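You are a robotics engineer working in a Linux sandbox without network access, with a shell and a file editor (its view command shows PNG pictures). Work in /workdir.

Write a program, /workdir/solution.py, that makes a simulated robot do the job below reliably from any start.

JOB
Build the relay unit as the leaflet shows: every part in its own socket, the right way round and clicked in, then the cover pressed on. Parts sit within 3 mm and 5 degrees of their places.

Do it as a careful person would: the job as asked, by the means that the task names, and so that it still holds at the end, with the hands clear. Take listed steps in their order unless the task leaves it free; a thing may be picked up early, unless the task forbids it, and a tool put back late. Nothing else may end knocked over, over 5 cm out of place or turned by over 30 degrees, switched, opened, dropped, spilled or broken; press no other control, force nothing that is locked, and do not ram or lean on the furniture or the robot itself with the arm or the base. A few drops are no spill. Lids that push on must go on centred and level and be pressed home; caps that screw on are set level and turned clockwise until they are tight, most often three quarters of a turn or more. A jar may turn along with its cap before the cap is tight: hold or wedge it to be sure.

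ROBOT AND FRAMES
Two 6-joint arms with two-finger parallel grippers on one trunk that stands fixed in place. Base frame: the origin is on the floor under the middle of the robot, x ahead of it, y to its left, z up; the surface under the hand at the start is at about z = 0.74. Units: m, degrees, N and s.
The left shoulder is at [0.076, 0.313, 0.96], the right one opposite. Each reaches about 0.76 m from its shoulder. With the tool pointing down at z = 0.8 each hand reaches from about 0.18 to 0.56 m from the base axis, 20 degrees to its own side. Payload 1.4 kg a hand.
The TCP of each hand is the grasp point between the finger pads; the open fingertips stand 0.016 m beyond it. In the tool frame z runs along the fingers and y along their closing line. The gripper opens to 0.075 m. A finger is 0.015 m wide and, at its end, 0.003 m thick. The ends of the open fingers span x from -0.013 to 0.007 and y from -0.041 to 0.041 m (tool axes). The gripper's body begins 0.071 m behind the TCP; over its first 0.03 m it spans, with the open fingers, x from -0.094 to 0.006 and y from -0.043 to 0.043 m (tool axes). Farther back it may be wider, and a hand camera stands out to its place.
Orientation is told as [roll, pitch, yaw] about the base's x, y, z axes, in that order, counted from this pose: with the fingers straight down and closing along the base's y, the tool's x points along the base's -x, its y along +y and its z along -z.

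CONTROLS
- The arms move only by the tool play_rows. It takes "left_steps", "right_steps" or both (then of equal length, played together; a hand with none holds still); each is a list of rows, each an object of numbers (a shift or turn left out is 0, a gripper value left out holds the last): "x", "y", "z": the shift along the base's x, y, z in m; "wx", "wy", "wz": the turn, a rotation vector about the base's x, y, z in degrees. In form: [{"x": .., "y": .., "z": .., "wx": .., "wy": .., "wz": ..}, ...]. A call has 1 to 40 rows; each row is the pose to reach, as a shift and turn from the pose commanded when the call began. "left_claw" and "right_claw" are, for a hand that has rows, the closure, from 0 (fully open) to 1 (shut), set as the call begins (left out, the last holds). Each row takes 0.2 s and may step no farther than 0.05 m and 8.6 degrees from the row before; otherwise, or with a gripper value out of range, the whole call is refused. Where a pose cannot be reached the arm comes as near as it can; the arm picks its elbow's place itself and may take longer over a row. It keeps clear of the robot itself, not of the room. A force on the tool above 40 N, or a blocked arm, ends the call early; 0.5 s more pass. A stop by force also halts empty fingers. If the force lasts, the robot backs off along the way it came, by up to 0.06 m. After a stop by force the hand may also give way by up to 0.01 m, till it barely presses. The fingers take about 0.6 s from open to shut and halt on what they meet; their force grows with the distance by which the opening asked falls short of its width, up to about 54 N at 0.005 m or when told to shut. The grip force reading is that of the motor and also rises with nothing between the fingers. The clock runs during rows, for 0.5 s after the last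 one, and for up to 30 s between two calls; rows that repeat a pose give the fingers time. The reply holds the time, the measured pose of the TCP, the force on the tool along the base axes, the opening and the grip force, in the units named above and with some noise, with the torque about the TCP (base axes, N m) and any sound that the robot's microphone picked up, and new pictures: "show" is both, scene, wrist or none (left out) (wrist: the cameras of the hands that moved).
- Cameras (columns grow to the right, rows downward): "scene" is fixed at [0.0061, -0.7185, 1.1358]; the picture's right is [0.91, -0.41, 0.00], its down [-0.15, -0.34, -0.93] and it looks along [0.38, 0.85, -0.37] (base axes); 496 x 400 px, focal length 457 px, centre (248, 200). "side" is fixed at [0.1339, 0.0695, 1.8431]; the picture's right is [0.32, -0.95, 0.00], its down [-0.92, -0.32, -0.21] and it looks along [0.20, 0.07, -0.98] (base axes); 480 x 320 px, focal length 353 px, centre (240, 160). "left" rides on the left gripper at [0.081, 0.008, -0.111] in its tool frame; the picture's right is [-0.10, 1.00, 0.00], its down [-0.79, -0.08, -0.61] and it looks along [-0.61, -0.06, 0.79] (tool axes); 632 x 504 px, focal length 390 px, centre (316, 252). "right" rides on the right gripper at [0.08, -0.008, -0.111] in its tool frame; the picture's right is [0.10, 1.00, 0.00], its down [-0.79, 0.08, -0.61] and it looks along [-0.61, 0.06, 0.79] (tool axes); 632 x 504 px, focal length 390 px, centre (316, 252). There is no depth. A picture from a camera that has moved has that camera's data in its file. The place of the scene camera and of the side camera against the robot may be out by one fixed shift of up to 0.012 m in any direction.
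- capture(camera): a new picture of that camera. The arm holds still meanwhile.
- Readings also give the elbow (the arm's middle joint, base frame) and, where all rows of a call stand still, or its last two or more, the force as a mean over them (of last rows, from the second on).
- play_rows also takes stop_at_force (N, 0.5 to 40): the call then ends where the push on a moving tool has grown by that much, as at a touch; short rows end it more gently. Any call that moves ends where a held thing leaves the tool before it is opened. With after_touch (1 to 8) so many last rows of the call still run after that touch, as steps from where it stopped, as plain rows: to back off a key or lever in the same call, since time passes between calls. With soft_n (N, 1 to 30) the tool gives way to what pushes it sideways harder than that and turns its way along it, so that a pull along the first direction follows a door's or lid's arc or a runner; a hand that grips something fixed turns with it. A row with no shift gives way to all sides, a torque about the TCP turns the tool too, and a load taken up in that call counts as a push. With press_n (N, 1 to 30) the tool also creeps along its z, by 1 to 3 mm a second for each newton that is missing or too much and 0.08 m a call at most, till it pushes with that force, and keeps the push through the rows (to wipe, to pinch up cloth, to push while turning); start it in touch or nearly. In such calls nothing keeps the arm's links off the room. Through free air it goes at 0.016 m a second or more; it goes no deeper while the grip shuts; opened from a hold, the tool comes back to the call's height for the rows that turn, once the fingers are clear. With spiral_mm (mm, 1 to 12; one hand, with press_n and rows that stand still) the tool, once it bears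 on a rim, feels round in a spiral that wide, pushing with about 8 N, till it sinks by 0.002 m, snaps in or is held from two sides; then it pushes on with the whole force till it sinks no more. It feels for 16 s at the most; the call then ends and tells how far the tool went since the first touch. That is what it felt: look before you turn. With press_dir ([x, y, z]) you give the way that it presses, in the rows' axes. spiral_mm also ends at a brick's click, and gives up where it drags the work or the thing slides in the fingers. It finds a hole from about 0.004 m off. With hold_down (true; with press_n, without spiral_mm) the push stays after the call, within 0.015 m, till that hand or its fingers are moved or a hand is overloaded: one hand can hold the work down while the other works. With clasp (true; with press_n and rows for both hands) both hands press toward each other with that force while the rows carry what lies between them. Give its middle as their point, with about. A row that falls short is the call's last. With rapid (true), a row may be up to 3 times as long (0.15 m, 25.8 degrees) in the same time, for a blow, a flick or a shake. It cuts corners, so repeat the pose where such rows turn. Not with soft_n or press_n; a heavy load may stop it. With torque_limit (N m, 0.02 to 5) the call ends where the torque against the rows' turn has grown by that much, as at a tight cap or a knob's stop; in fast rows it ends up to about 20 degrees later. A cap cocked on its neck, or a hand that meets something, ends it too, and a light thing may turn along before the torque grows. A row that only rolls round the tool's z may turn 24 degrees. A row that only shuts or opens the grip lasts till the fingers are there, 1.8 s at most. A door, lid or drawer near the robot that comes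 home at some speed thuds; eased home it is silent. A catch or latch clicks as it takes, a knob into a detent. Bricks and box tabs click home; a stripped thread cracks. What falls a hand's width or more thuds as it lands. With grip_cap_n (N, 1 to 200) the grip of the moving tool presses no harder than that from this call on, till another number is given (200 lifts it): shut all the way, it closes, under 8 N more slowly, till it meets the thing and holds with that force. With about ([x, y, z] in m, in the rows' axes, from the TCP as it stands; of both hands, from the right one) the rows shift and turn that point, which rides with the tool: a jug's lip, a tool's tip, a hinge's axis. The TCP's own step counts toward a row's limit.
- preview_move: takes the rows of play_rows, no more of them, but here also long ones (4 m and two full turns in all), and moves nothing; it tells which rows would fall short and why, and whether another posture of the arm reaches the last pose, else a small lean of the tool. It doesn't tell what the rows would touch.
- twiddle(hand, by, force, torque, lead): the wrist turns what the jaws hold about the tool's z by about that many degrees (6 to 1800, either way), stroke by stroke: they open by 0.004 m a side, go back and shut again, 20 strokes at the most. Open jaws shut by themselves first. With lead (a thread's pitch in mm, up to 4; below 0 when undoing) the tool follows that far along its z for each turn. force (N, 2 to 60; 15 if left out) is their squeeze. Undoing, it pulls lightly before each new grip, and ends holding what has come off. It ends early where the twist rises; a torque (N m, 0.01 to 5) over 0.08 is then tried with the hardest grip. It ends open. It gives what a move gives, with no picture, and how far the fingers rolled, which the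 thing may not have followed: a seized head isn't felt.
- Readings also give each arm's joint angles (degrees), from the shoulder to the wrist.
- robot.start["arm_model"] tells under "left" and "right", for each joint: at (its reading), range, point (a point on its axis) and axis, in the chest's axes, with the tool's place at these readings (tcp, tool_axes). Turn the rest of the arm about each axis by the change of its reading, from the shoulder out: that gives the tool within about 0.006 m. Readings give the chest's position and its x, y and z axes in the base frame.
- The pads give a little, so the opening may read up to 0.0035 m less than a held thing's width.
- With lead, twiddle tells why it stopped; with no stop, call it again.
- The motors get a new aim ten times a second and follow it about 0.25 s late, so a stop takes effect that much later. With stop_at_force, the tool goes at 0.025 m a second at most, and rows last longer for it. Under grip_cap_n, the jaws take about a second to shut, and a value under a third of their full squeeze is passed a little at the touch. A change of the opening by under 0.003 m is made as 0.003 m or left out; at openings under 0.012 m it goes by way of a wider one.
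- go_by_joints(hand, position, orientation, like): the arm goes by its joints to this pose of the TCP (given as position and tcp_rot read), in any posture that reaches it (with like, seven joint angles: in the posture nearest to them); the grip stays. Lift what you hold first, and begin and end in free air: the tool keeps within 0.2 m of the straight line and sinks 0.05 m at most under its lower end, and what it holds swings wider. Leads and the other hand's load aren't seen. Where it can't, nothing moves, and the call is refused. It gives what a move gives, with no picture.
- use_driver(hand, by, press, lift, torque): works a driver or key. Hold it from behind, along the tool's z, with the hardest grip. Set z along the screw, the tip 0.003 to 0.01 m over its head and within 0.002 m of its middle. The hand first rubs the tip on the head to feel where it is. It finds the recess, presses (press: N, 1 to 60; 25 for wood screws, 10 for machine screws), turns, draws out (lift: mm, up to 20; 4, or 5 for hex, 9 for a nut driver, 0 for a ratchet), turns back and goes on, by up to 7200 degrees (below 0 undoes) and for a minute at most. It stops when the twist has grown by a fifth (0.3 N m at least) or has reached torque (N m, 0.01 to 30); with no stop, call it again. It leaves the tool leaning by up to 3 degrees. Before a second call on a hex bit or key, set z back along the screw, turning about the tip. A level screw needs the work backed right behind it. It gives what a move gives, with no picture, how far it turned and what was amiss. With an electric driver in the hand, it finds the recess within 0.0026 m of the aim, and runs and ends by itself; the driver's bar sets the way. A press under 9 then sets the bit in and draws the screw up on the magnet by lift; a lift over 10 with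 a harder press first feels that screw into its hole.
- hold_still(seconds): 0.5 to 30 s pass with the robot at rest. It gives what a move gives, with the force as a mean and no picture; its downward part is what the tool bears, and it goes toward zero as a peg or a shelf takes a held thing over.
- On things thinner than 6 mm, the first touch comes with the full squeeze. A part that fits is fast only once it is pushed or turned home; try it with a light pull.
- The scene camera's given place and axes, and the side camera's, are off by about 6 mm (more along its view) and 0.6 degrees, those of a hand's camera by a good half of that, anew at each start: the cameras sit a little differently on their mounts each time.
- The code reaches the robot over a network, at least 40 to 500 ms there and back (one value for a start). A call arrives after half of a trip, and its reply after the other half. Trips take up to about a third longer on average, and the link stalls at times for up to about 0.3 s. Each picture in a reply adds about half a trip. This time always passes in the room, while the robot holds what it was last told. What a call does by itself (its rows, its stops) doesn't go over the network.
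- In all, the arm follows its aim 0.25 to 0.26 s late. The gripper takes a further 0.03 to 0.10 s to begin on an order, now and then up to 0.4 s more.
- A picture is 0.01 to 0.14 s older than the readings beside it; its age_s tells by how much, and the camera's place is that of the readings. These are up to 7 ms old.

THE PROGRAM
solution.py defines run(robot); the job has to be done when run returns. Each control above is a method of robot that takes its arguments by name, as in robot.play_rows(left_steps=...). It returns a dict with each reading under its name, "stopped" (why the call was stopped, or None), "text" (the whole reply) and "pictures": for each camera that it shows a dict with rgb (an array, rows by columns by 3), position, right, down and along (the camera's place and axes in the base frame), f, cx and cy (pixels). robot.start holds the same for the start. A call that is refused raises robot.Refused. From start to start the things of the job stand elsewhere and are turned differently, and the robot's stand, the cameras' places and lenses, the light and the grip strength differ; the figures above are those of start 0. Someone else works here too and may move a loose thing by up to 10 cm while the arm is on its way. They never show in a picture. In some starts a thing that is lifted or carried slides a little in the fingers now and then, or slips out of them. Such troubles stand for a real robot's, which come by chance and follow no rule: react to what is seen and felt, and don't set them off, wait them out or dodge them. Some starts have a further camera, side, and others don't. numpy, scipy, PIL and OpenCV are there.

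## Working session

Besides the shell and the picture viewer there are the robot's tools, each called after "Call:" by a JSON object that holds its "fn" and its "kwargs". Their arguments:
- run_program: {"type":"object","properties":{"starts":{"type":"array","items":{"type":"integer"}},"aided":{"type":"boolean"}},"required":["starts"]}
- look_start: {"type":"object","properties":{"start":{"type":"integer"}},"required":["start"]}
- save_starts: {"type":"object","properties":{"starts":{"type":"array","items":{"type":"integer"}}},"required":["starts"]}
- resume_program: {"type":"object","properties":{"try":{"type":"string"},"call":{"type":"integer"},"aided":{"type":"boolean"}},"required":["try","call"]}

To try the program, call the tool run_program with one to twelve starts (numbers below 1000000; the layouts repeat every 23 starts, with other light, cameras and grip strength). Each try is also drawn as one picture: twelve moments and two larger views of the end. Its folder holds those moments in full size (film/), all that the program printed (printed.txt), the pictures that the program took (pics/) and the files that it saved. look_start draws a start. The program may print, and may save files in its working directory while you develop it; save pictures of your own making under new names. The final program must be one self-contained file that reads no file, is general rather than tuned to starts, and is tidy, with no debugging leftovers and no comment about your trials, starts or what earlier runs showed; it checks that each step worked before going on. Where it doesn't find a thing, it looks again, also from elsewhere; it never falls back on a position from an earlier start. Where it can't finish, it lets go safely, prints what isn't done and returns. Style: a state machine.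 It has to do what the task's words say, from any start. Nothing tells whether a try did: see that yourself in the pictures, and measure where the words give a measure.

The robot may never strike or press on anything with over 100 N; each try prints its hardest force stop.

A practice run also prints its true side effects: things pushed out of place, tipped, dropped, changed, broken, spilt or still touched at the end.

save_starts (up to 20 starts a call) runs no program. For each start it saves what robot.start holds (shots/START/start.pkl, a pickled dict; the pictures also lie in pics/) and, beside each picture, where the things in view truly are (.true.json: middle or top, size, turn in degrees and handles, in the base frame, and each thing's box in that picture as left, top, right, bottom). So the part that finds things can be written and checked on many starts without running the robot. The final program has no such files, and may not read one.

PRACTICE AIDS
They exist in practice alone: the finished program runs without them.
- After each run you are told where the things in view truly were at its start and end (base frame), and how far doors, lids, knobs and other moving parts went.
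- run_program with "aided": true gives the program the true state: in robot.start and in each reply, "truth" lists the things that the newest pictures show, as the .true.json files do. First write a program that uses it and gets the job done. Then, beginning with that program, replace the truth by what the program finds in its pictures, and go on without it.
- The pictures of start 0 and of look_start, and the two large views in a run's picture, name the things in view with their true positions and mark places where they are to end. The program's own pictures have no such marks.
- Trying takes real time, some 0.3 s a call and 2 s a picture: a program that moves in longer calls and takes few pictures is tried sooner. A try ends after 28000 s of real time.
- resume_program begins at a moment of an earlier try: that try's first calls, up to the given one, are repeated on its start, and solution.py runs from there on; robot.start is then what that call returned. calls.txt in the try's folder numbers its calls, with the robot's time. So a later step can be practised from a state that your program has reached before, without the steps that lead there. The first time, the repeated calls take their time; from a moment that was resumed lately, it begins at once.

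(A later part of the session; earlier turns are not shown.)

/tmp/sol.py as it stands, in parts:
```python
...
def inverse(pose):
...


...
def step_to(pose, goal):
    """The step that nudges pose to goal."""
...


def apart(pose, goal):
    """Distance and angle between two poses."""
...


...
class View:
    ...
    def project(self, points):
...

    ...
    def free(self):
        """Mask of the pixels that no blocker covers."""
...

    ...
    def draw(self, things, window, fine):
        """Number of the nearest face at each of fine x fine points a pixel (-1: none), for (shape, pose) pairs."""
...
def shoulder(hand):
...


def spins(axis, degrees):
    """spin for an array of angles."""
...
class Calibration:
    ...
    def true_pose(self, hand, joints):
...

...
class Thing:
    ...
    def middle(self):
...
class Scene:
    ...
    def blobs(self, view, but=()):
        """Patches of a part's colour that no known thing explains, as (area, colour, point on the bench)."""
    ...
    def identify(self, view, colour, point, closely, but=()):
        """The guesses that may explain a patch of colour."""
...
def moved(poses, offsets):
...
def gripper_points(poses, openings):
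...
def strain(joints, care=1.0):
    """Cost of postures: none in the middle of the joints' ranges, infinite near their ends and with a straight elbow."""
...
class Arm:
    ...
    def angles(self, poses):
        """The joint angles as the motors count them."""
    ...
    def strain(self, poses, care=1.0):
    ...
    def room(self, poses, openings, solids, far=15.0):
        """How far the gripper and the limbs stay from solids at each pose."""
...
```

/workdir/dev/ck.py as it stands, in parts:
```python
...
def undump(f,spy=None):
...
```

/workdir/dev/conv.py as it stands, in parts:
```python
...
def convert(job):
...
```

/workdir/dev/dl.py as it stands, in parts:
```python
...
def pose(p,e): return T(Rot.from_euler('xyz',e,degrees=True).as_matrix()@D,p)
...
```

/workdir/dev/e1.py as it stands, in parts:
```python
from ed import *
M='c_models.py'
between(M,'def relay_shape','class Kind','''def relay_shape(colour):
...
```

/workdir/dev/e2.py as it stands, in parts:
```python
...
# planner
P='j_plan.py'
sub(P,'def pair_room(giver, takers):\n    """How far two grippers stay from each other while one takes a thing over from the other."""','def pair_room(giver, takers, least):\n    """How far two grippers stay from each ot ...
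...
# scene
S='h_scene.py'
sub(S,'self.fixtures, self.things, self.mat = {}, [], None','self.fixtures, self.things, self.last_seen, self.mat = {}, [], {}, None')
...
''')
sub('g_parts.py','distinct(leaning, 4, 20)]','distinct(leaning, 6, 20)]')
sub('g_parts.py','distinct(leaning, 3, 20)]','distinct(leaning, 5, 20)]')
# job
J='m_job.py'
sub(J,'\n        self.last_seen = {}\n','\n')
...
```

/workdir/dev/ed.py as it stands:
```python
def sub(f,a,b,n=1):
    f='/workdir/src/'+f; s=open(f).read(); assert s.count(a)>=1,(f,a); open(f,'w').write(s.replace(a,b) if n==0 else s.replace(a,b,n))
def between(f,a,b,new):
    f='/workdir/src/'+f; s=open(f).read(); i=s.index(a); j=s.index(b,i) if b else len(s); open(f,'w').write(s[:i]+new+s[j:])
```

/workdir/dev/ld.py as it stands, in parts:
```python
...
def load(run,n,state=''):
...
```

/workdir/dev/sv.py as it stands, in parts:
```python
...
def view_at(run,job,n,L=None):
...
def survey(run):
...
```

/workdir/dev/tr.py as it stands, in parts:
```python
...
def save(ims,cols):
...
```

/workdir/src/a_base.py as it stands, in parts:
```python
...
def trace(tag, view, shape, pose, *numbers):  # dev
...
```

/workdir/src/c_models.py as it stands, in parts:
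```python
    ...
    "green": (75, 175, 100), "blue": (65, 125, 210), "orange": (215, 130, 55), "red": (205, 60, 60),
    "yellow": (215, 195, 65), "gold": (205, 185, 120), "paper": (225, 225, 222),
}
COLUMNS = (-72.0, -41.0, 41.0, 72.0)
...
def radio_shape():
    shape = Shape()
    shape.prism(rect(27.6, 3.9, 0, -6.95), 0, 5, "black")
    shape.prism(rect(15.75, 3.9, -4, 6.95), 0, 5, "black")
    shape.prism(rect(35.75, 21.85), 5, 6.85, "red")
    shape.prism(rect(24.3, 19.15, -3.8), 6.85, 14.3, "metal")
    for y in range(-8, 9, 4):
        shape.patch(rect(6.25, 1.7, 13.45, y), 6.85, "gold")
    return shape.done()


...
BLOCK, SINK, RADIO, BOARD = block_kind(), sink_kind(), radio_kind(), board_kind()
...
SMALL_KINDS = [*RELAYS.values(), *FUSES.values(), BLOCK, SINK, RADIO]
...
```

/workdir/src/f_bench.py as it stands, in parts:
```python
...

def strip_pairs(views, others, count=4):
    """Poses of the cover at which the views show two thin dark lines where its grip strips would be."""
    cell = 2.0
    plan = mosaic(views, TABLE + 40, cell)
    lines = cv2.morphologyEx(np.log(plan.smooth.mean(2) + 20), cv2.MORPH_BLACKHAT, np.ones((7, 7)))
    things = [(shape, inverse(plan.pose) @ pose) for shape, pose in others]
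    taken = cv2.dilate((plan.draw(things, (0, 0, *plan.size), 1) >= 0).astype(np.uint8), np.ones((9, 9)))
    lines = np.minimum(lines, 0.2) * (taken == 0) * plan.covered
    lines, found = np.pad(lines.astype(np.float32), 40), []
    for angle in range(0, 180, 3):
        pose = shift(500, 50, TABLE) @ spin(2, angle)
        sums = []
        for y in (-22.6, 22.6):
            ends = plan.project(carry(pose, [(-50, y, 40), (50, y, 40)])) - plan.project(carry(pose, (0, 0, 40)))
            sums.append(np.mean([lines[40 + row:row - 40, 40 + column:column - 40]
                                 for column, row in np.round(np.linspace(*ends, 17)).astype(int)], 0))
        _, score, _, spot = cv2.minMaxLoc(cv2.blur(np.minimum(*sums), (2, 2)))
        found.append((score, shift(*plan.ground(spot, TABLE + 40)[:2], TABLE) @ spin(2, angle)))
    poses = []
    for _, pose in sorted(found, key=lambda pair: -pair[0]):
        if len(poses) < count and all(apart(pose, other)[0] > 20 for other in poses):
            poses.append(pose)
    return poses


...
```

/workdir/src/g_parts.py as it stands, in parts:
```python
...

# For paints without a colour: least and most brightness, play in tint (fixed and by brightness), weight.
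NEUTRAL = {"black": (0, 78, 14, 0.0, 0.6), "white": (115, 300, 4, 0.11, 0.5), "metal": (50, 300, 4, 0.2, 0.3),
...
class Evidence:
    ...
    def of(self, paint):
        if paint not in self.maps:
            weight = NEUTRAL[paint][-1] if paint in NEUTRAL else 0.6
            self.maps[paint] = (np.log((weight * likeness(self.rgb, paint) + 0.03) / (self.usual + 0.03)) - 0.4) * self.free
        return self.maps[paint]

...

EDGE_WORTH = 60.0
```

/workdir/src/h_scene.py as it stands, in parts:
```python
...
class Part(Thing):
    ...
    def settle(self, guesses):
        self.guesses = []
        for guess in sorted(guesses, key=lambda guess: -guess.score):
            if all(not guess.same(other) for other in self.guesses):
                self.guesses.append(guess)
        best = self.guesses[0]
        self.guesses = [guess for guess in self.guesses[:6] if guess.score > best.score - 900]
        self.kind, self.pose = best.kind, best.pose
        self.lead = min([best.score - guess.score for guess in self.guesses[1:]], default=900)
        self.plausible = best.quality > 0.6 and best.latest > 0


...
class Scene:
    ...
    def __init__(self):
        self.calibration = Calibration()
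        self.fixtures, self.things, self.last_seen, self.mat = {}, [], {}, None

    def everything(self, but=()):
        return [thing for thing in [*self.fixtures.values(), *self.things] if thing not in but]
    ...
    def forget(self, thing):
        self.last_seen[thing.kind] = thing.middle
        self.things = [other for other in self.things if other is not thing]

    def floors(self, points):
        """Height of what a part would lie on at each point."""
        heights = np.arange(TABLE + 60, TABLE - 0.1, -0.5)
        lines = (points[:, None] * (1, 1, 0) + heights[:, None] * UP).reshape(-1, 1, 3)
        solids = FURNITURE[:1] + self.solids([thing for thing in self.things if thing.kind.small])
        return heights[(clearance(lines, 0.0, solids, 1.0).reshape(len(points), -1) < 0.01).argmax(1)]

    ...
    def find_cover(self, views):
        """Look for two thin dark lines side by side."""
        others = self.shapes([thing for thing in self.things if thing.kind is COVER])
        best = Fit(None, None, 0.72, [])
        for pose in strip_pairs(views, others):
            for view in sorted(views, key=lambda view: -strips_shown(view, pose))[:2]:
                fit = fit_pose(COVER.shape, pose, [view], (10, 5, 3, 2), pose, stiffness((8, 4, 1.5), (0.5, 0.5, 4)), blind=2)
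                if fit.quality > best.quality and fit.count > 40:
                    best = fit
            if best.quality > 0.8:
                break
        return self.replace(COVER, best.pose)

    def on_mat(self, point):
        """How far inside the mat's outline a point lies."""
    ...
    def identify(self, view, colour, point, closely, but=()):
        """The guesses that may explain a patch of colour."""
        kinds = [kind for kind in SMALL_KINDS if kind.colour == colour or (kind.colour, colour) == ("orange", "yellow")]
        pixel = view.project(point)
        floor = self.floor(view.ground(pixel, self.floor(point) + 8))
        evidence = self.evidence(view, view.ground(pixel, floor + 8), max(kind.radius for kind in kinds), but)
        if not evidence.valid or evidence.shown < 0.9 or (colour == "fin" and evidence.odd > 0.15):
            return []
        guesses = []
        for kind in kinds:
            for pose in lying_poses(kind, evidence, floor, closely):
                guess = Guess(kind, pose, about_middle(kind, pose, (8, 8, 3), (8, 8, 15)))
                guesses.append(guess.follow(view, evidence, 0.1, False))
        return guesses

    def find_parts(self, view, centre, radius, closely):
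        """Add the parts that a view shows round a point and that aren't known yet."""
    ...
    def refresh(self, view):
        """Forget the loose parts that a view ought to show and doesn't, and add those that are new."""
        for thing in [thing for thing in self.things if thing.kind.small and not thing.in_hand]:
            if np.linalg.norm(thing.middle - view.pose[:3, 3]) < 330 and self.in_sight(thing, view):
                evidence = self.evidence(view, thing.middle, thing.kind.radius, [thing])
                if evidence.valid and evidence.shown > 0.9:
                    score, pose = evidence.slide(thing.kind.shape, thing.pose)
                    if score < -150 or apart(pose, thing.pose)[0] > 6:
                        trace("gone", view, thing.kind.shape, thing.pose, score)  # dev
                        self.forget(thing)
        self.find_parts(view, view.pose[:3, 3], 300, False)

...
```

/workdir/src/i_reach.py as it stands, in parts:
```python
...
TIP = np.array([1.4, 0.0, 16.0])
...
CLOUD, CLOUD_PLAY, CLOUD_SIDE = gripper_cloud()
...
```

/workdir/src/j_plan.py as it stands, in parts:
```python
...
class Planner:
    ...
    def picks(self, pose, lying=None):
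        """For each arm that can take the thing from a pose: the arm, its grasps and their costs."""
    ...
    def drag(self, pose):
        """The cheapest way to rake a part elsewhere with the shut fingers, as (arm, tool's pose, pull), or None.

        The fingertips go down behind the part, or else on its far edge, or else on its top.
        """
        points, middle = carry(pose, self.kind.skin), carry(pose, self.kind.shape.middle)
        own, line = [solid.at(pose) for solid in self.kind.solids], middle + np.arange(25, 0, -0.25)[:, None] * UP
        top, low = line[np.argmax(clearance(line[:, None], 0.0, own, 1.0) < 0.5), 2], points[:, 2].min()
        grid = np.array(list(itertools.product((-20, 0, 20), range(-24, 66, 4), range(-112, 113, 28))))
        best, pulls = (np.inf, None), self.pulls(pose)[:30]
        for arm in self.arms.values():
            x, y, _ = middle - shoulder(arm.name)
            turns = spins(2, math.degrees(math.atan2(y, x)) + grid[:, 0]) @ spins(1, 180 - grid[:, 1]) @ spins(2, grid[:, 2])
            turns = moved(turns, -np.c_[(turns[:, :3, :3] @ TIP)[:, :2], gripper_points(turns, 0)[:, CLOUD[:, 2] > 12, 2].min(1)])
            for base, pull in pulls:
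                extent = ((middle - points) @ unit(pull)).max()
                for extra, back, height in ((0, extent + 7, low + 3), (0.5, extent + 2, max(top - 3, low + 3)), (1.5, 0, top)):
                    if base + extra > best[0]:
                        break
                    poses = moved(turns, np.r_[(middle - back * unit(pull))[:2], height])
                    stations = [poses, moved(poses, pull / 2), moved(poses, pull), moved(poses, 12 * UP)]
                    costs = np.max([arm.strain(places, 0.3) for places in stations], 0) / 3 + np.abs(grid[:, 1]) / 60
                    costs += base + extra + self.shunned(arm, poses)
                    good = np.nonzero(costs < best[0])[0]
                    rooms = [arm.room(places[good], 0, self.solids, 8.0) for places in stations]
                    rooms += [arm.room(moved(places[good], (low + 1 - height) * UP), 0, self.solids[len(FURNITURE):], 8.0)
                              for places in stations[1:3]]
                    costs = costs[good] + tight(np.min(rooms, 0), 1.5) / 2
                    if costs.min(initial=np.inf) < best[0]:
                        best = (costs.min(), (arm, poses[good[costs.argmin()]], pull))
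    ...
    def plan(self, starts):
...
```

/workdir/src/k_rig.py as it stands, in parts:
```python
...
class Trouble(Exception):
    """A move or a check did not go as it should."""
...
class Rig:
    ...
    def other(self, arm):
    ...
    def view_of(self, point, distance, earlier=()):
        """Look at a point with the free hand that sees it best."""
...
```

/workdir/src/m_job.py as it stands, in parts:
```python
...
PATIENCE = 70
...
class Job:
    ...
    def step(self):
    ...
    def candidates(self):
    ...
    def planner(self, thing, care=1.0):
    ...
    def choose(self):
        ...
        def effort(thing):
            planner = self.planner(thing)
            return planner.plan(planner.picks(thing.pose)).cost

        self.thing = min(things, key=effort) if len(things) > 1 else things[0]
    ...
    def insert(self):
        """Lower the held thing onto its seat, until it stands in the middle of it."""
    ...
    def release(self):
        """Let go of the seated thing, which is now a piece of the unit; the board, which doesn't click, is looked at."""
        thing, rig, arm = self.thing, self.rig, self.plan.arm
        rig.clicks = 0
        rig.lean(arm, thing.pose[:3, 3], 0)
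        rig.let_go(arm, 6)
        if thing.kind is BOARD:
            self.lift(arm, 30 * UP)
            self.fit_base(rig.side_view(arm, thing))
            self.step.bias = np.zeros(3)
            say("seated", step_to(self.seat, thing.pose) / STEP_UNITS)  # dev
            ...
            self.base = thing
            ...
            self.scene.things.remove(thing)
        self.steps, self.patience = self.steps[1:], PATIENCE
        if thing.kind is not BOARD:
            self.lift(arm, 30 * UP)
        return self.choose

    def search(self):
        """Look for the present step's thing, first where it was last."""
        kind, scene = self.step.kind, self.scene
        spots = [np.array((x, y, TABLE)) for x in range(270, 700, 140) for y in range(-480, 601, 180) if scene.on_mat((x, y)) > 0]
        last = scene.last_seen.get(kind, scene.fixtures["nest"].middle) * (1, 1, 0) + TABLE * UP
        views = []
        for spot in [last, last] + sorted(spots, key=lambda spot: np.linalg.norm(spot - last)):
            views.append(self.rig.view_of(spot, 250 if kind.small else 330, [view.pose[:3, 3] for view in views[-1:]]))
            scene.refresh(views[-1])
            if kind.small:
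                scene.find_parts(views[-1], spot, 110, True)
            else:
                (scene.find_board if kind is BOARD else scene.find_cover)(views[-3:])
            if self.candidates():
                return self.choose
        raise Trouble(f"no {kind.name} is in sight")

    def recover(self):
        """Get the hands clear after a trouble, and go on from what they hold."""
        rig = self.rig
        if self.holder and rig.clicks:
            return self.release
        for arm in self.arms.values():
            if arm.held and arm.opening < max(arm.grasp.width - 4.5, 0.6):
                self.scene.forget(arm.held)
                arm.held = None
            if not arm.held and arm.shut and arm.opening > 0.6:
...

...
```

View /workdir/view/a.png

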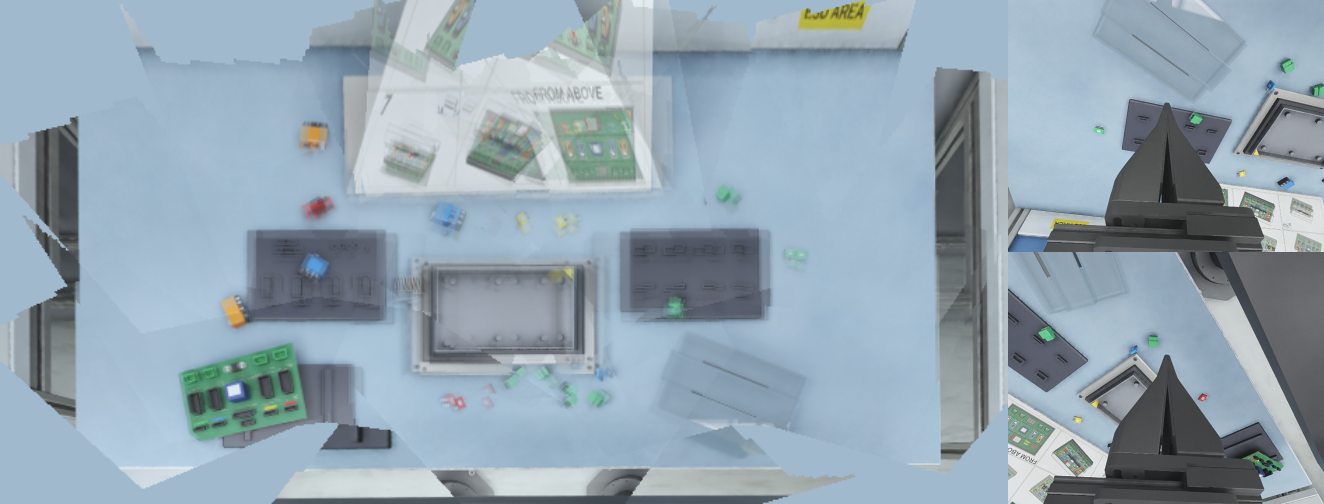

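```bash
cd /workdir; cat > /tmp/t.py <<'EOF'
import sys; sys.path.insert(0,'/workdir/dev')
from sv import *
ims=[]
for s in (1,4,5,6,8,9,10,11):
    run=f'033_start{s}'; d=[x for x in glob.glob('/workdir/runs/033_start*') if x.endswith(f'start{s}')][0]
    n=min(int(f.split('/')[-1].split('_')[0]) for f in glob.glob(d+'/ck/*_choose.pkl')); job=ck.undump(f'{d}/ck/{n}_choose.pkl')[0]; L=ck.undump(d+'/trace.pkl')[1]
    T=[t for l in L if l['n']<=n and l.get('truth') for t in l['truth']]; c=job.scene.calibration
    err=[]
    for t in job.scene.things:
        q=[np.array(q['centre'][:2])*1e3 for q in T if t.kind.name in q['name']]
        if q: q=min(q,key=lambda q:np.linalg.norm(q-t.middle[:2])); err.append(np.r_[q,t.middle[:2]-q])
    err=np.array([e for e in err if np.hypot(*e[2:])<50]); A=np.r_[np.c_[np.ones(len(err)),0*err[:,0],-err[:,1]],np.c_[0*err[:,0],np.ones(len(err)),err[:,0]]]; b=np.r_[err[:,2],err[:,3]]
    x=np.linalg.lstsq(A,b,rcond=None)[0]
    res=[np.abs(step_to(c.marks[nm],c.true_pose(h,j)@seen)/STEP_UNITS).reshape(2,3).max(1) for nm,h,j,seen,w,sl in c.sightings]
    print(s,'shift',x[:2],'rot %.1f'%np.degrees(x[2]),'rms %.1f'%np.std(A@x-b),c.errors['left'][:6],c.errors['right'][:6],len(res),np.max(res,0))
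EOF
python /tmp/t.py; python dev/tt.py 033_start6 0 100 radio;python dev/tt.py 033_start9 0 100 radio;python dev/tt.py 033_start11 0 100 radio; python dev/tr.py 033_start6 937 939 z=500 full=1
```

```text
1 shift [1.7 1.4] rot -1.2 rms 1.0 [-1.3  0.4 -0.  -2.2 -0.3 -0.8] [-1.6 -0.4  0.1  0.5  1.   1.5] 17 [2.7 0.8]
4 shift [2.1 1.1] rot -1.4 rms 0.5 [-1.1  0.5  0.  -2.9  0.1 -3. ] [-1.7  0.   0.1  0.5  1.2 -1.8] 13 [4.3 1.2]
5 shift [-5.5  1.7] rot -0.2 rms 0.9 [-0.3  0.2 -0.2  0.7  0.3 -0.7] [-0.2  0.2  0.2  0.5  0.6  1.1] 12 [1.  0.6]
6 shift [-7.4  3.3] rot -1.5 rms 1.3 [-2.2 -0.1 -0.2 -0.9  2.6 -5.1] [-2.1  0.2 -0.3  3.1  1.9  1.7] 11 [6.2 0.6]
8 shift [-9.5 -1.2] rot 0.2 rms 0.8 [ 0.6 -0.6  0.2  0.8 -1.8 -2.1] [ 0.4  0.4 -0.2  1.4  0.3 -3.6] 17 [4.4 1.6]
9 shift [11.3 -1.9] rot 2.6 rms 1.5 [ 2.5  0.1  0.1 -0.1  0.9 -0.3] [ 2.4  0.  -0.4 -5.1 -0.5  1.3] 15 [2.5 0.7]
10 shift [-3.1  0.4] rot 0.5 rms 1.7 [ 0.4 -0.1  0.1  0.2  0.5 -1.9] [ 0.3  0.6 -0.  -0.6  1.2  0.2] 14 [2.  0.4]
11 shift [0.1 0.9] rot 0.8 rms 1.7 [0.8 0.2 0.3 0.5 0.5 1.4] [ 1.2 -0.4  0.1 -1.8 -1.1 -1. ] 17 [3.7 0.8]
1 survey radio module [0.628, 0.261, 0.749] -180.0 6 [0.739, 0.758]
1 survey radio module [0.687, 0.337, 0.748] -170.0 0 [0.74, 0.755]
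1 survey radio module [0.506, 0.332, 0.751] 48.0 32 [0.738, 0.764]
```

View /workdir/view/a.png

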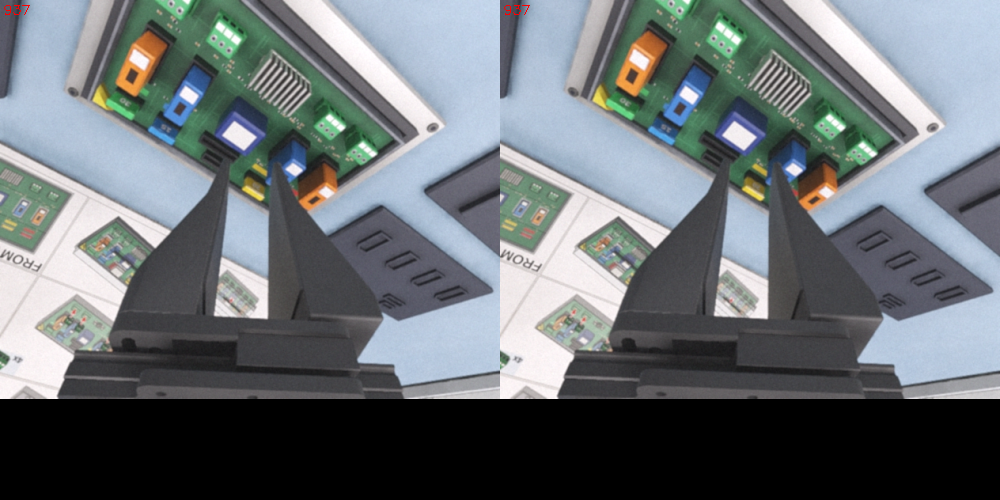

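```bash
cd /workdir; cat > /tmp/t.py <<'EOF'
import sys; sys.path.insert(0,'/workdir/dev')
from sv import *
ims=[]
for run,at in (('033_start6',(625,248)),('033_start9',(677,364)),('033_start11',(497,336))):
    job,views,L=survey(run); sc=job.scene; P=np.r_[at,748.]
    sc.things=[t for t in sc.things if np.linalg.norm(t.middle-P)>25]
    if '6' in run: views+= [view_at(run,job,l['n'],L) for l in L if l['call']=='capture' and 934<l['n']<975]
    good=[]
    for v in views:
        px=v.project(P).astype(int)
        if (px>30).all() and (px<v.size-30).all() and v.free()[px[1],px[0]] and np.linalg.norm(P-v.pose[:3,3])<480: good.append(v)
    for v in sorted(good,key=lambda v:np.linalg.norm(P-v.pose[:3,3]))[:2]:
        for area,col,pt in sc.blobs(v):
            if np.linalg.norm(pt-P)<30:
                for cl in (False,True):
                    G=sorted(sc.identify(v,col,pt,cl),key=lambda g:-g.score); best={}
                    for g in G: best.setdefault(g.kind.name,g)
                    print(run,v.number,'d%.0f'%np.linalg.norm(P-v.pose[:3,3]),col,round(area),cl,[(k,round(g.score),round(g.quality,2),g.pose[2,:3]) for k,g in best.items()])
                if col=='red': items=[(g.kind.shape,inverse(v.pose)@g.pose) for g in best.values() if g.kind is RADIO]; ims.append(tr.draw(v.rgb,dict(f=v.focal,cx=v.centre[0]+.5,cy=v.centre[1]+.5),items,220,14))
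tr.save(ims,6)
EOF
python /tmp/t.py
```

```text
033_start6 971 d271 orange 56 False [('orange relay', -1170, np.float64(0.37), array([0. , 0.1, 1. ]))]
033_start6 971 d271 orange 56 True [('orange relay', -720, np.float64(0.41), array([-0.1,  0.8,  0.6]))]
033_start6 971 d271 red 210 False [('red fuse', 552, np.float64(0.7), array([-0.2,  0.9, -0.2])), ('radio module', 365, np.float64(0.79), array([ 0.1, -0. ,  1. ]))]
033_start6 971 d271 red 210 True [('red fuse', 562, np.float64(0.8), array([-0.6, -0. , -0.8])), ('radio module', 365, np.float64(0.79), array([ 0.1, -0. ,  1. ]))]
033_start6 971 d271 fin 130 False [('heat sink', -55, np.float64(0.62), array([ 0.3, -0.3, -0.9]))]
033_start6 971 d271 fin 130 True [('heat sink', -49, np.float64(0.58), array([-0.9,  0.2, -0.3]))]
033_start6 28 d369 red 61 False []
033_start6 28 d369 red 61 True []
033_start9 27 d405 orange 41 False [('orange relay', -783, np.float64(0.6), array([-0., -1., -0.]))]
033_start9 27 d405 orange 41 True [('orange relay', -783, np.float64(0.6), array([-0., -1., -0.]))]
033_start9 27 d405 red 173 False [('red fuse', 541, np.float64(0.77), array([ 0. ,  1. , -0.2])), ('radio module', 60, np.float64(0.75), array([-0.1,  0. ,  1. ]))]
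033_start9 27 d405 red 173 True [('red fuse', 593, np.float64(0.82), array([-0.2,  1. , -0.2])), ('radio module', 475, np.float64(0.85), array([ 0.6, -0.1,  0.8]))]
033_start9 29 d413 red 199 False [('red fuse', 618, np.float64(0.8), array([ 0.1,  1. , -0.2])), ('radio module', 104, np.float64(0.81), array([-0.1,  0. ,  1. ]))]
033_start9 29 d413 red 199 True [('red fuse', 620, np.float64(0.8), array([ 0. ,  1. , -0.3])), ('radio module', 409, np.float64(0.82), array([0.5, 0.2, 0.8]))]
033_start11 28 d306 red 102 False [('radio module', 477, np.float64(0.57), array([1. , 0.1, 0. ])), ('red fuse', 204, np.float64(0.72), array([-1. ,  0.2, -0. ]))]
033_start11 28 d306 red 102 True [('radio module', 1470, np.float64(0.84), array([-0. , -0.5,  0.8])), ('red fuse', 256, np.float64(0.82), array([ 0. ,  0.3, -1. ]))]
033_start11 28 d306 red 78 False [('radio module', 597, np.float64(0.45), array([-0.1, -0.1,  1. ])), ('red fuse', 259, np.float64(0.81), array([ 0.1,  0.3, -1. ]))]
033_start11 28 d306 red 78 True [('radio module', 1712, np.float64(0.84), array([-0. , -0.5,  0.8])), ('red fuse', 259, np.float64(0.81), array([ 0.1,  0.3, -1. ]))]
033_start11 30 d313 orange 89 False [('orange relay', 149, np.float64(0.77), array([ 0.2, -1. ,  0.1]))]
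033_start11 30 d313 orange 89 True [('orange relay', 163, np.float64(0.79), array([-0.2,  1. ,  0.1]))]
033_start11 30 d313 red 40 False [('radio module', 1550, np.float64(0.91), array([-0. , -0.5,  0.9])), ('red fuse', 62, np.float64(0.69), array([-0.1,  1. ,  0.1]))]
033_start11 30 d313 red 40 True [('radio module', 1604, np.float64(0.92), array([-0. , -0.5,  0.8])), ('red fuse', 105, np.float64(0.75), array([-0.7,  0. , -0.7]))]
033_start11 30 d313 fin 89 False [('heat sink', 1413, np.float64(0.76), array([ 0. ,  0.3, -0.9]))]
033_start11 30 d313 fin 89 True [('heat sink', 1550, np.float64(0.84), array([-0.1,  0.6, -0.8]))]
```

View /workdir/view/a.png

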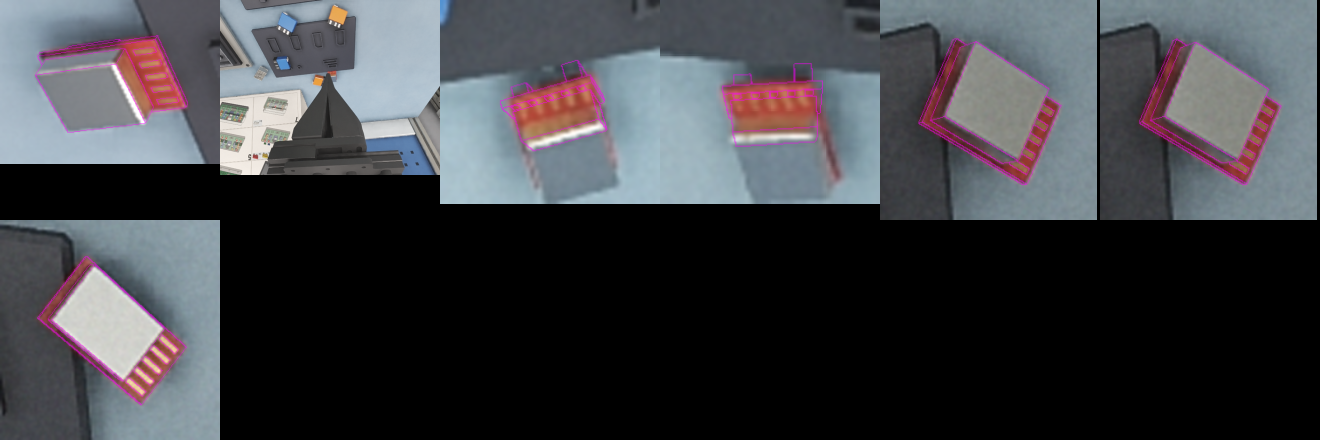

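```bash
cd /workdir/dev; cat > /tmp/e.py <<'EOF'
from ed import *
sub('c_models.py','''"paper": (225, 225, 222),
''','''"paper": (225, 225, 222), "mirror": (175, 180, 185),
''')
sub('c_models.py','6.85, 14.3, "metal")','6.85, 14.3, "mirror")')
sub('g_parts.py','''        if paint not in self.maps:
''','''        if paint == "mirror":
            return np.maximum(np.maximum(self.of("metal"), self.of("red") - 0.7), -0.5 * self.free)
        if paint not in self.maps:
''')
sub('g_parts.py','''

EDGE_WORTH = 60.0''','')
sub('g_parts.py','''# For paints without''','''EDGE_WORTH = 60.0
# For paints without''')
sub('h_scene.py','best.latest > 0','best.latest > (230 if best.kind is SINK else 0)')
sub('h_scene.py','''        self.fixtures, self.things, self.last_seen, self.mat = {}, [], {}, None
''','''        self.fixtures, self.things, self.last_seen, self.mat = {}, [], {}, None
        self.kinds = SMALL_KINDS
''')
sub('h_scene.py','''    def floors(self''','''    def expect(self, kinds):
        """Note which kinds are still loose; a part that was taken for any other gets its next best guess."""
        self.kinds = [kind for kind in SMALL_KINDS if kind in kinds]
        for part in [thing for thing in self.things if thing.kind.small and thing.kind not in kinds]:
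            guesses = [guess for guess in part.guesses if guess.kind in kinds]
            if guesses:
                part.settle(guesses)
            else:
                self.forget(part)

    def floors(self''')
sub('h_scene.py','self.last_seen[thing.kind] = thing.middle','self.last_seen[thing.kind.colour or thing.kind] = thing.middle')
sub('h_scene.py','''kinds = [kind for kind in SMALL_KINDS if kind.colour == colour or (kind.colour, colour) == ("orange", "yellow")]
''','''kinds = [kind for kind in self.kinds if kind.colour == colour or (kind.colour, colour) == ("orange", "yellow")]
        if not kinds:
            return []
''')
sub('h_scene.py','''"""Forget the loose parts that a view ought to show and doesn't, and add those that are new."""''','''"""Forget the loose parts that a view ought to show and doesn't, or that were doubtful, and add those that are new."""''')
sub('h_scene.py','if score < -150 or apart(pose, thing.pose)[0] > 6:','if score < -150 or apart(pose, thing.pose)[0] > 6 or thing.guesses[0].score < 200:')
sub('h_scene.py','for pose in strip_pairs(views, others):','for pose in strip_pairs(views, others, self.mat):')
sub('f_bench.py','def strip_pairs(views, others, count=4):','def strip_pairs(views, others, mat, count=6):')
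sub('f_bench.py','''    lines = np.minimum(lines, 0.2) * (taken == 0) * plan.covered
''','''    outline = plan.project(np.c_[mat[:, 0], np.full(len(mat), TABLE + 40)]).astype(np.int32)
    inside = cv2.erode(cv2.fillConvexPoly(np.zeros_like(taken), outline, 1), np.ones((25, 25)))
    red, _, blue = np.moveaxis(cv2.blur(plan.smooth, (21, 21)), -1, 0)
    lines = np.minimum(lines, 0.2) * (taken == 0) * plan.covered * inside * (blue > 1.17 * red)
''')
sub('m_job.py','''        self.steps, self.patience = self.steps[1:], PATIENCE
''','''        self.steps, self.patience = self.steps[1:], PATIENCE
        self.scene.expect([step.kind for step in self.steps])
''')
between('m_job.py','    def search(self)','    def recover','''    def search(self):
        """Look for the present step's thing: where it was last, at the parts of its colour, and then all over the mat."""
        kind, scene = self.step.kind, self.scene
        last = scene.last_seen.get(kind.colour or kind, scene.fixtures["nest"].middle)
        alike = [thing for thing in scene.things if kind.small and thing.kind.colour == kind.colour]
        grid = [np.array((x, y, TABLE)) for x in range(270, 800, 130) for y in range(-480, 601, 180) if scene.on_mat((x, y)) > 0]
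        spots = [last, last] + [thing.middle for thing in alike] + sorted(grid, key=lambda spot: np.linalg.norm(spot - last))
        views = []
        for spot in (np.r_[spot[:2], TABLE] for spot in spots):
            try:
                views.append(self.rig.view_of(spot, 230 if kind.small else 330, [view.pose[:3, 3] for view in views[-1:]]))
            except Trouble:
                continue
            for thing in [thing for thing in alike if np.linalg.norm(thing.middle - spot) < 30]:
                scene.forget(thing)
            if kind.small:
                scene.find_parts(views[-1], spot, 110, True)
            else:
                (scene.find_board if kind is BOARD else scene.find_cover)(views[-3:])
            scene.refresh(views[-1])
            if self.candidates():
                return self.choose
        self.patience -= PATIENCE // 4
        raise Trouble(f"no {kind.name} is in sight")

''')
between('j_plan.py','        grid = np.array(list(itertools.product((-20, 0, 20)','            for base, pull in pulls:','''        grid = np.array(list(itertools.product(range(-40, 41, 10), [*range(-24, 40, 8), *range(40, 60, 2)], range(-110, 111, 10))))
        best, pulls = (np.inf, None), self.pulls(pose)[:30]
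        for arm in self.arms.values():
            x, y, _ = middle - shoulder(arm.name)
            turns = spins(2, math.degrees(math.atan2(y, x)) + grid[:, 0]) @ spins(1, 180 - grid[:, 1]) @ spins(2, grid[:, 2])
            turns = moved(turns, -np.c_[(turns[:, :3, :3] @ TIP)[:, :2], gripper_points(turns, 0)[:, CLOUD[:, 2] > 12, 2].min(1)])
            poses = moved(turns, np.r_[middle[:2], top])
            good = np.nonzero(np.isfinite(arm.strain(poses, 0.3)))[0]
            good = good[arm.room(poses[good], 0, self.solids, 8.0) > 1.5]
            turns, slants = turns[good[::len(good) // 400 + 1]], np.abs(grid[good[::len(good) // 400 + 1], 1])
''')
sub('j_plan.py','/ 3 + np.abs(grid[:, 1]) / 60','/ 3 + slants / 60')
EOF
PYTHONPATH=. python /tmp/e.py; cd ..; sed -i 's/    u=U(open(f,.rb.)); u.spy=spy; return u.load()/    u=U(open(f,"rb")); u.spy=spy; o=u.load()\n    if hasattr(o[0],"scene") and not hasattr(o[0].scene,"kinds"): o[0].scene.kinds=M.SMALL_KINDS\n    return o/' dev/ck.py
sed -i 's/for cl in (False,True):/for cl in (False,):/; s/round(g.quality,2)/"%.2f"%g.quality/; s/if np.linalg.norm(pt-P)<30:/if np.linalg.norm(pt-P)<30 and col=="red":/' /tmp/t.py; python /tmp/t.py
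cat > /tmp/t2.py <<'EOF'
import sys; sys.path.insert(0,'/workdir/dev')
from sv import *
job=load('033_start4',453,'drag'); th=job.thing; t=time.time(); p=job.planner(th).drag(th.pose); print(p and (p[0].name,p[0].angles(p[1]),p[2]),time.time()-t)
for s in (1,4,5,6,8,9,10,11):
    tr.rundir=lambda r:f'/workdir/runs/{r}'; import ld; ld.ckfile=lambda run,n:glob.glob(f'/workdir/runs/{run}/ck/{n}_*.pkl')
    job,views,L=survey(f'033_start{s}'); sc=job.scene; sc.things=[t for t in sc.things if t.kind is BOARD]
    c=sc.find_cover(views); T={t['name']:t for l in L if l['n']<33 and l.get('truth') for t in l['truth']}
    for radius, view in itertools.product((250, 450), sorted(views, key=lambda view: view.pose[2, 3])): sc.find_parts(view, view.pose[:3, 3], radius, False)
    print(s,c and c.middle[:2],T['clear cover']['centre'][:2],len(sc.things),'|',T['red fuse']['centre'][:2],T['radio module']['centre'][:2],[(t.kind.name[:3],t.middle[:2],round(t.guesses[0].score),round(max([g.score for g in t.guesses if g.kind is not t.kind],default=-999))) for t in sc.things if t.kind.colour in('red','fin')])
EOF
python /tmp/t2.py
```

```text
033_start6 971 d271 red 210 False [('radio module', 572, '0.79', array([ 0.1, -0. ,  1. ])), ('red fuse', 552, '0.70', array([-0.2,  0.9, -0.2]))]
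033_start6 28 d369 red 61 False []
033_start9 27 d405 red 173 False [('red fuse', 541, '0.77', array([ 0. ,  1. , -0.2])), ('radio module', 501, '0.75', array([-0.1, -0. ,  1. ]))]
033_start9 29 d413 red 199 False [('red fuse', 618, '0.80', array([ 0.1,  1. , -0.2])), ('radio module', 572, '0.82', array([-0.1,  0. ,  1. ]))]
033_start11 28 d306 red 102 False [('radio module', 719, '0.51', array([0. , 0.3, 0.9])), ('red fuse', 204, '0.72', array([-1. ,  0.2, -0. ]))]
033_start11 28 d306 red 78 False [('radio module', 909, '0.48', array([0.1, 0.3, 0.9])), ('red fuse', 259, '0.81', array([ 0.1,  0.3, -1. ]))]
033_start11 30 d313 red 40 False [('radio module', 1554, '0.91', array([-0. , -0.5,  0.9])), ('red fuse', 62, '0.69', array([-0.1,  1. ,  0.1]))]
('right', array([-0.5, 84.9, 35.9,  8.7, 11.8, 61.7]), array([-56.4, -20.5,   0. ])) 1.0328278541564941
1 [ 299.6 -273.9] [0.304, -0.269] 16 | [0.582, -0.049] [0.57, 0.32] [('rad', array([577.1, 308.4]), 1532, -999), ('hea', array([577.7, 146.2]), 982, -999), ('red', array([582.7, -60.3]), 567, -222)]
4 [ 332.8 -304.9] [0.339, -0.297] 16 | [0.529, -0.237] [0.602, 0.216] [('rad', array([608.6, 202.9]), 1596, -999), ('red', array([ 525.8, -248.4]), 763, 27), ('hea', array([456.5, 129.6]), 701, -999)]
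5 [ 351.5 -431.8] [0.359, -0.432] 16 | [0.351, -0.159] [0.581, 0.135] [('rad', array([577.1, 133.2]), 1342, -999), ('red', array([ 344.7, -157.1]), 670, -30), ('hea', array([657.4, 251.1]), 312, -999)]
6 [ 345.8 -368.5] [0.363, -0.363] 16 | [0.561, -0.26] [0.628, 0.261] [('red', array([ 544.8, -271.4]), 774, 166), ('hea', array([585.3,  65.3]), 930, -999), ('rad', array([627.1, 248.4]), 631, 623)]
8 [ 303.  -272.6] [0.311, -0.272] 15 | [0.304, 0.107] [0.598, 0.312] [('rad', array([587. , 312.4]), 1497, 651), ('red', array([294.7, 106.9]), 676, 158)]
9 [ 404.8 -285.4] [0.383, -0.301] 16 | [0.747, -0.31] [0.687, 0.337] [('hea', array([365.2, 162.5]), 1658, -999), ('red', array([ 775.6, -279.2]), 460, -94), ('red', array([677.2, 364.4]), 618, 572)]
10 [ 427.9 -341.1] [0.429, -0.345] 16 | [0.399, 0.026] [0.669, 0.059] [('red', array([394.8,  30.1]), 728, -37), ('hea', array([762.3, 364.5]), 563, -999), ('rad', array([665.4,  63.7]), 1106, 466)]
11 [ 363.6 -283.1] [0.36, -0.288] 19 | [0.59, -0.182] [0.506, 0.332] [('red', array([ 593.7, -172.2]), 551, -999), ('rad', array([490.3, 336.6]), 344, 90), ('red', array([502. , 328.7]), 228, 143), ('hea', array([298.2, -63.5]), 1389, -999), ('hea', array([300.1, -55.5]), 439, -999)]
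```

```bash
cd /workdir/dev; cat > /tmp/e.py <<'EOF'
from ed import *
sub('m_job.py','''            return planner.plan(planner.picks(thing.pose)).cost
''','''            return min(planner.plan(planner.picks(thing.pose)).cost, 30) + 30 * (thing.kind.small and thing.mistakable)
''')
sub('h_scene.py','''        self.plausible =''','''        self.mistakable = any(guess.kind is not best.kind and guess.score > best.score - 200 for guess in self.guesses)
        self.plausible =''')
sub('m_job.py','''        scene.forget(thing)
        if not thing.kind.small:
''','''        for other in scene.things:
            if other is thing or (other.kind.colour == thing.kind.colour and np.linalg.norm(other.middle - thing.middle) < 20):
                scene.forget(other)
        if not thing.kind.small:
''')
EOF
PYTHONPATH=. python /tmp/e.py; cd ..; cat dev/lg.py | head -20; D=runs/033_start1; python - <<'EOF'
import sys; sys.path.insert(0,'/workdir/dev')
from ld import *
T,L=ck.undump('/workdir/runs/033_start1/trace.pkl')
for l in L:
    if 782<=l['n']<=800:
        if l['call']=='capture': print(l['n'],'cap',l['kw']); continue
        h=[k for k in l['kw'] if k.endswith('steps')][0][:-6]
        print(l['n'],l['tag'],h,l['kw'][h+'_steps'][1],np.array(l[h+'_position'])*1e3,l[h+'_tcp_rot'],l[h+'_contact_force'],l[h+'_joint angles'],l[h+'_opening'],l['stopped'],[x for x in l['text'].split('\n') if 'heard' in x])
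EOF
awk '/^\[77[0-9]\]/,/^\[81/' $D/log.txt | cut -c1-130 | head -40
```

```text
"lg.py RUN a b : calls"
import sys,glob; sys.path.insert(0,'/workdir/dev'); import ck, numpy as np
T,L=ck.undump(sorted(glob.glob(f"/workdir/runs/{sys.argv[1]}*"))[0]+'/trace.pkl')
for l in L:
    if int(sys.argv[2])<=l['n']<=int(sys.argv[3]) and l['call']!='capture':
        h=[k for k in l['kw'] if k.endswith('steps')][0][:-6]; row,n=l['kw'][h+'_steps']
        print(l['n'],l['tag'],h[0],n,np.round([row[k]*1000 for k in 'xyz'],1),l['kw'].get(h+'_claw',''),np.round(np.array(l[h+'_position'])*1000,1),l[h+'_tcp_rot'],l[h+'_contact_force'],l[h+'_opening'],
          [x[:160] for x in l['text'].split('\n') if x and not x.startswith(('clock','left_','right_','chest','left joints','right joints'))],{k:l[k] for k in l if 'sound' in k or 'hear' in k} or '')
782 cap {'camera': 'left'}
783 pick left 8 [567.7 309.3 792.6] [2.5, -14.8, 77.9] [0.3, 0.0, 0.2] [-0.9, 66.9, 0.0, 42.5, 69.7, 105.0, 77.2] 0.033 None []
784 cap {'camera': 'left'}
785 pick left 6 [567.7 310.1 777.4] [3.1, -14.6, 77.7] [-1.3, 0.2, -0.5] [-1.0, 68.8, 0.0, 42.2, 68.7, 104.9, 77.0] 0.033 None []
786 pick left 1 [567.5 310.  775.4] [3.0, -14.6, 77.7] [1.7, 0.2, 0.6] [-1.0, 68.7, 0.0, 43.0, 67.9, 104.9, 77.1] 0.0188 None []
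787 pick left 6 [563.5 307.9 796.6] [3.8, -14.4, 77.5] [0.4, 0.6, -0.8] [-0.8, 67.4, 0.0, 40.7, 72.4, 104.9, 77.3] 0.0188 None []
788 cap {'camera': 'left'}
789 insert left 24 [494.1  69.2 860.2] [-3.0, -6.1, -58.5] [-7.0, 3.4, -0.5] [28.7, 68.3, 0.0, 24.8, 83.0, 84.4, -29.8] 0.0188 None []
790 insert left 8 [477.8   8.7 829.7] [-1.3, -11.5, -89.8] [-11.2, 7.9, -1.3] [35.5, 64.6, 0.0, 38.7, 70.9, 79.9, -53.9] 0.0188 None []
791 cap {'camera': 'left'}
792 recover left 4 [476.9  10.3 825.7] [-2.2, -11.3, -89.7] [-11.1, 6.5, -0.9] [35.3, 65.6, 0.0, 37.8, 71.8, 79.5, -54.1] 0.0188 None []
793 recover left 7 [477.8   9.7 861. ] [-2.2, -11.3, -89.7] [1.8, -0.9, 1.2] [35.3, 70.3, 0.0, 20.4, 84.5, 79.5, -54.2] 0.0188 None []
794 cap {'camera': 'left'}
795 set_down left 11 [273.7  20.8 795.3] [-1.6, 9.7, -59.7] [-3.7, 5.5, -1.1] [53.2, 46.6, 0.0, 84.6, 58.6, 89.5, -6.4] 0.0188 None []
796 cap {'camera': 'left'}
797 set_down left 11 [281.4  10.  793.9] [-1.5, 24.6, -59.8] [-0.4, -1.1, 0.0] [53.8, 66.8, 0.0, 53.1, 84.7, 91.0, -5.5] 0.0188 None []
798 set_down left 7 [279.4  10.9 784.5] [-1.3, 25.3, -59.7] [1.0, -1.5, 2.8] [54.0, 68.0, 0.0, 53.3, 84.1, 91.2, -5.2] 0.0188 None []
799 set_down left 1 [278.3  12.7 778.2] [-1.3, 26.1, -59.8] [-0.5, 0.6, 1.4] [53.9, 69.0, 0.0, 53.2, 83.9, 91.2, -5.2] 0.0336 None []
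800 set_down left 6 [278.5  12.1 802.5] [-1.2, 26.4, -59.7] [1.6, -2.2, -0.8] [54.0, 67.2, 0.0, 51.3, 87.9, 91.3, -5.1] 0.0336 None []
[770] 690s choose radio module
[770] 690s inspect radio module
    first 697.28 0.79 [ 0. -0.  1.] [575.8 309.6 758.1]
    review 900 0.86 [-0. -0.  1.]
[774] 696s pick radio module
    plan left insert 4.40 tilt 15.00 grasp 1.12 19.30 0.00
    thing radio module 0.86 [-5.  -0.8 -0.   1.  -1.2  0.6]
    thing radio module 0.85 [-1.4  0.2  0.   1.  -0.9 -0.4]
    close in 14 [-1.  -0.8 -1.7] 1.45 0.42
    thing radio module 0.84 [-0.2  0.1  0.3  0.6 -0.9  0.1]
    close in 14 [-0.9 -1.7  0.2] 1.92 0.31
    thing radio module 0.84 [-0.4  0.1  0.   0.6 -0.8  0.1]
    close in 14 [-0.7 -0.8 -1. ] 1.16 0.37
    down [ 0.1 -0.1 -0.5] 0.00
    gripped 18.80 of 19.30 off [ 0.2 -0.2  0.5 -0.2  0.1  0.1]
[787] 702s hold radio module
    held 0.77 [ 2.7 -0.  -2.3  0.1  2.7 -0.6]
    plan left insert 2.52
[788] 703s insert radio module
    held 0.77 [ 0.4  0.1 -0.7  0.  -0.5  0.6]
    thing unit 0.24 [ 0.9 -0.4 -3.5  0.1 -0.4  0.8]
TROUBLE 791 insert the unit is not where it was
[791] 707s recover radio module
[793] 708s hold radio module
    held 0.77 [-1.1  0.1 -1.  -0.3 19.2 -0.1]
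    plan left set down 6.33
[794] 709s set_down radio module
    held 0.76 [ 2.4  0.4 -3.7  0.3 17.5 -0.2]
TROUBLE 800 set_down the left arm was stopped: out of reach
[800] 712s recover radio module
TROUBLE 802 recover the left arm was stopped: out of reach
[802] 713s recover radio module
TROUBLE 804 recover the left arm was stopped: out of reach
[804] 714s recover radio module
TROUBLE 806 recover the left arm was stopped: out of reach
[806] 714s recover radio module
TROUBLE 808 recover the left arm was stopped: out of reach
[808] 715s recover radio module
TROUBLE 810 recover the left arm was stopped: out of reach
[810] 715s recover radio module
```

```bash
cd /workdir; sed -n 787,793p runs/033_start1/calls.txt | cut -c1-150; cat > solution.py <<'EOF'
def run(robot):
    print(robot.start["text"])
    robot.capture(camera="scene")
    r=robot.hold_still(seconds=2); print(r["left_contact_force"], r["left_position"], r["left_ft_torque"], r["right_position"], r["right_contact_force"])
    try: robot.capture(camera="side")
    except robot.Refused: pass
EOF
```

```text
787 1243.2 s play_rows
788 1243.3 s capture
789 1249.0 s play_rows
790 1251.2 s play_rows
791 1251.3 s capture
792 1253.0 s play_rows
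793 1255.0 s play_rows
```

Call:
{"fn": "resume_program", "kwargs": {"try": "033_start1", "call": 790, "aided": true}}

```text
start 1: the program ran to its end; ended at 1254 s after 3 calls; force stops 0; side effects: ru module is still touched; picture: runs/034_start1/film.png
truly, at the start (base frame, m): relay board middle [0.343, 0.224, 0.769], turned -97.0 degrees; orange relay middle [0.404, 0.448, 0.746], turned 36.0 degrees; red fuse middle [0.582, -0.049, 0.742], turned -61.0 degrees; terminal block middle [0.577, -0.273, 0.748], turned -138.0 degrees; blue relay middle [0.498, 0.286, 0.763], turned -94.0 degrees; yellow fuse middle [0.489, -0.355, 0.75], turned -113.0 degrees; terminal block middle [0.433, -0.249, 0.755], turned -74.0 degrees; blue relay middle [0.536, 0.236, 0.754], turned 93.0 degrees; blue fuse middle [0.476, -0.154, 0.747], turned 52.0 degrees; terminal block middle [0.329, -0.071, 0.748], turned 83.0 degrees; orange relay middle [0.501, 0.334, 0.763], turned -94.0 degrees; green fuse middle [0.572, 0.055, 0.742], turned -80.0 degrees; terminal block middle [0.573, -0.317, 0.747], turned -44.0 degrees; radio module middle [0.57, 0.32, 0.756], turned 79.0 degrees; heat sink middle [0.57, 0.156, 0.75], turned 109.0 degrees; clear cover middle [0.304, -0.269, 0.763], turned -115.0 degrees
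truly, at the end (base frame, m): relay board middle [0.434, 0.0, 0.775], turned -90.0 degrees; orange relay middle [0.433, -0.072, 0.78], turned -90.0 degrees; red fuse middle [0.473, 0.072, 0.775], turned 90.0 degrees; terminal block middle [0.391, -0.072, 0.775], turned -90.0 degrees; blue relay middle [0.434, 0.041, 0.78], turned -90.0 degrees; yellow fuse middle [0.473, 0.041, 0.775], turned 90.0 degrees; terminal block middle [0.392, 0.072, 0.775], turned -90.0 degrees; blue relay middle [0.433, -0.041, 0.78], turned -90.0 degrees; blue fuse middle [0.472, -0.041, 0.775], turned 90.0 degrees; terminal block middle [0.392, 0.041, 0.775], turned -90.0 degrees; orange relay middle [0.434, 0.072, 0.78], turned -90.0 degrees; green fuse middle [0.472, -0.072, 0.775], turned 90.0 degrees; terminal block middle [0.391, -0.041, 0.775], turned -89.0 degrees; radio module middle [0.474, -0.001, 0.808], turned -89.0 degrees; heat sink middle [0.393, 0.0, 0.775], turned 89.0 degrees; clear cover middle [0.304, -0.269, 0.763], turned -115.0 degrees
clock: 1251.2
left_position: [0.4779, 0.0089, 0.8297]
left_tcp_rot: [-1.3, -11.5, -89.8]
left_contact_force: [-11.6, 8.4, -0.4]
left_ft_torque: [-0.02, -0.04, -0.03]
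left_opening: 0.0188
left_finger_force: 56.1
left_joint angles: [35.5, 64.6, 0.0, 38.7, 70.9, 79.9, -53.9]
left_elbow: [0.27, 0.15, 1.0729]
right_position: [0.2842, -0.4269, 0.9508]
right_tcp_rot: [-1.1, -0.7, -26.4]
right_contact_force: [0.7, -0.3, -0.2]
right_ft_torque: [-0.01, -0.02, 0.03]
right_opening: 0.0216
right_finger_force: 0.0
right_joint angles: [-28.5, 6.1, 0.0, 104.7, 68.5, 91.0, -2.1]
right_elbow: [0.1022, -0.3231, 1.2229]
left joints allow a turn about the tool's z of: [60.0, -20.0]
chest position: [0.0001, 0.0, 0.9601]
chest axes: [[1.0, 0.0, 0.0], [0.0, 1.0, 0.0], [0.0, 0.0, 1.0]]
[-10.3, 8.0, -0.8] [0.4769, 0.0094, 0.8306] [-0.01, -0.07, 0.0] [0.2842, -0.427, 0.9509] [0.4, 0.2, -0.8]
```

```bash
cd /workdir; ls runs/034_start1/pics | tail -4; python -c "
from PIL import Image; import numpy as np,glob
fs=sorted(glob.glob('runs/034_start1/pics/*.png')); fs=[f for f in fs if 'scene' in f or 'side' in f][-2:]
a=[Image.open(f).convert('RGB') for f in fs]; a=[x.resize((int(x.width*520/x.height),520),Image.LANCZOS) for x in a]
Image.fromarray(np.hstack([np.array(x) for x in a])).save('view/a.png')"
```

```text
849_scene.json
849_scene.png
851_side.json
851_side.png
```

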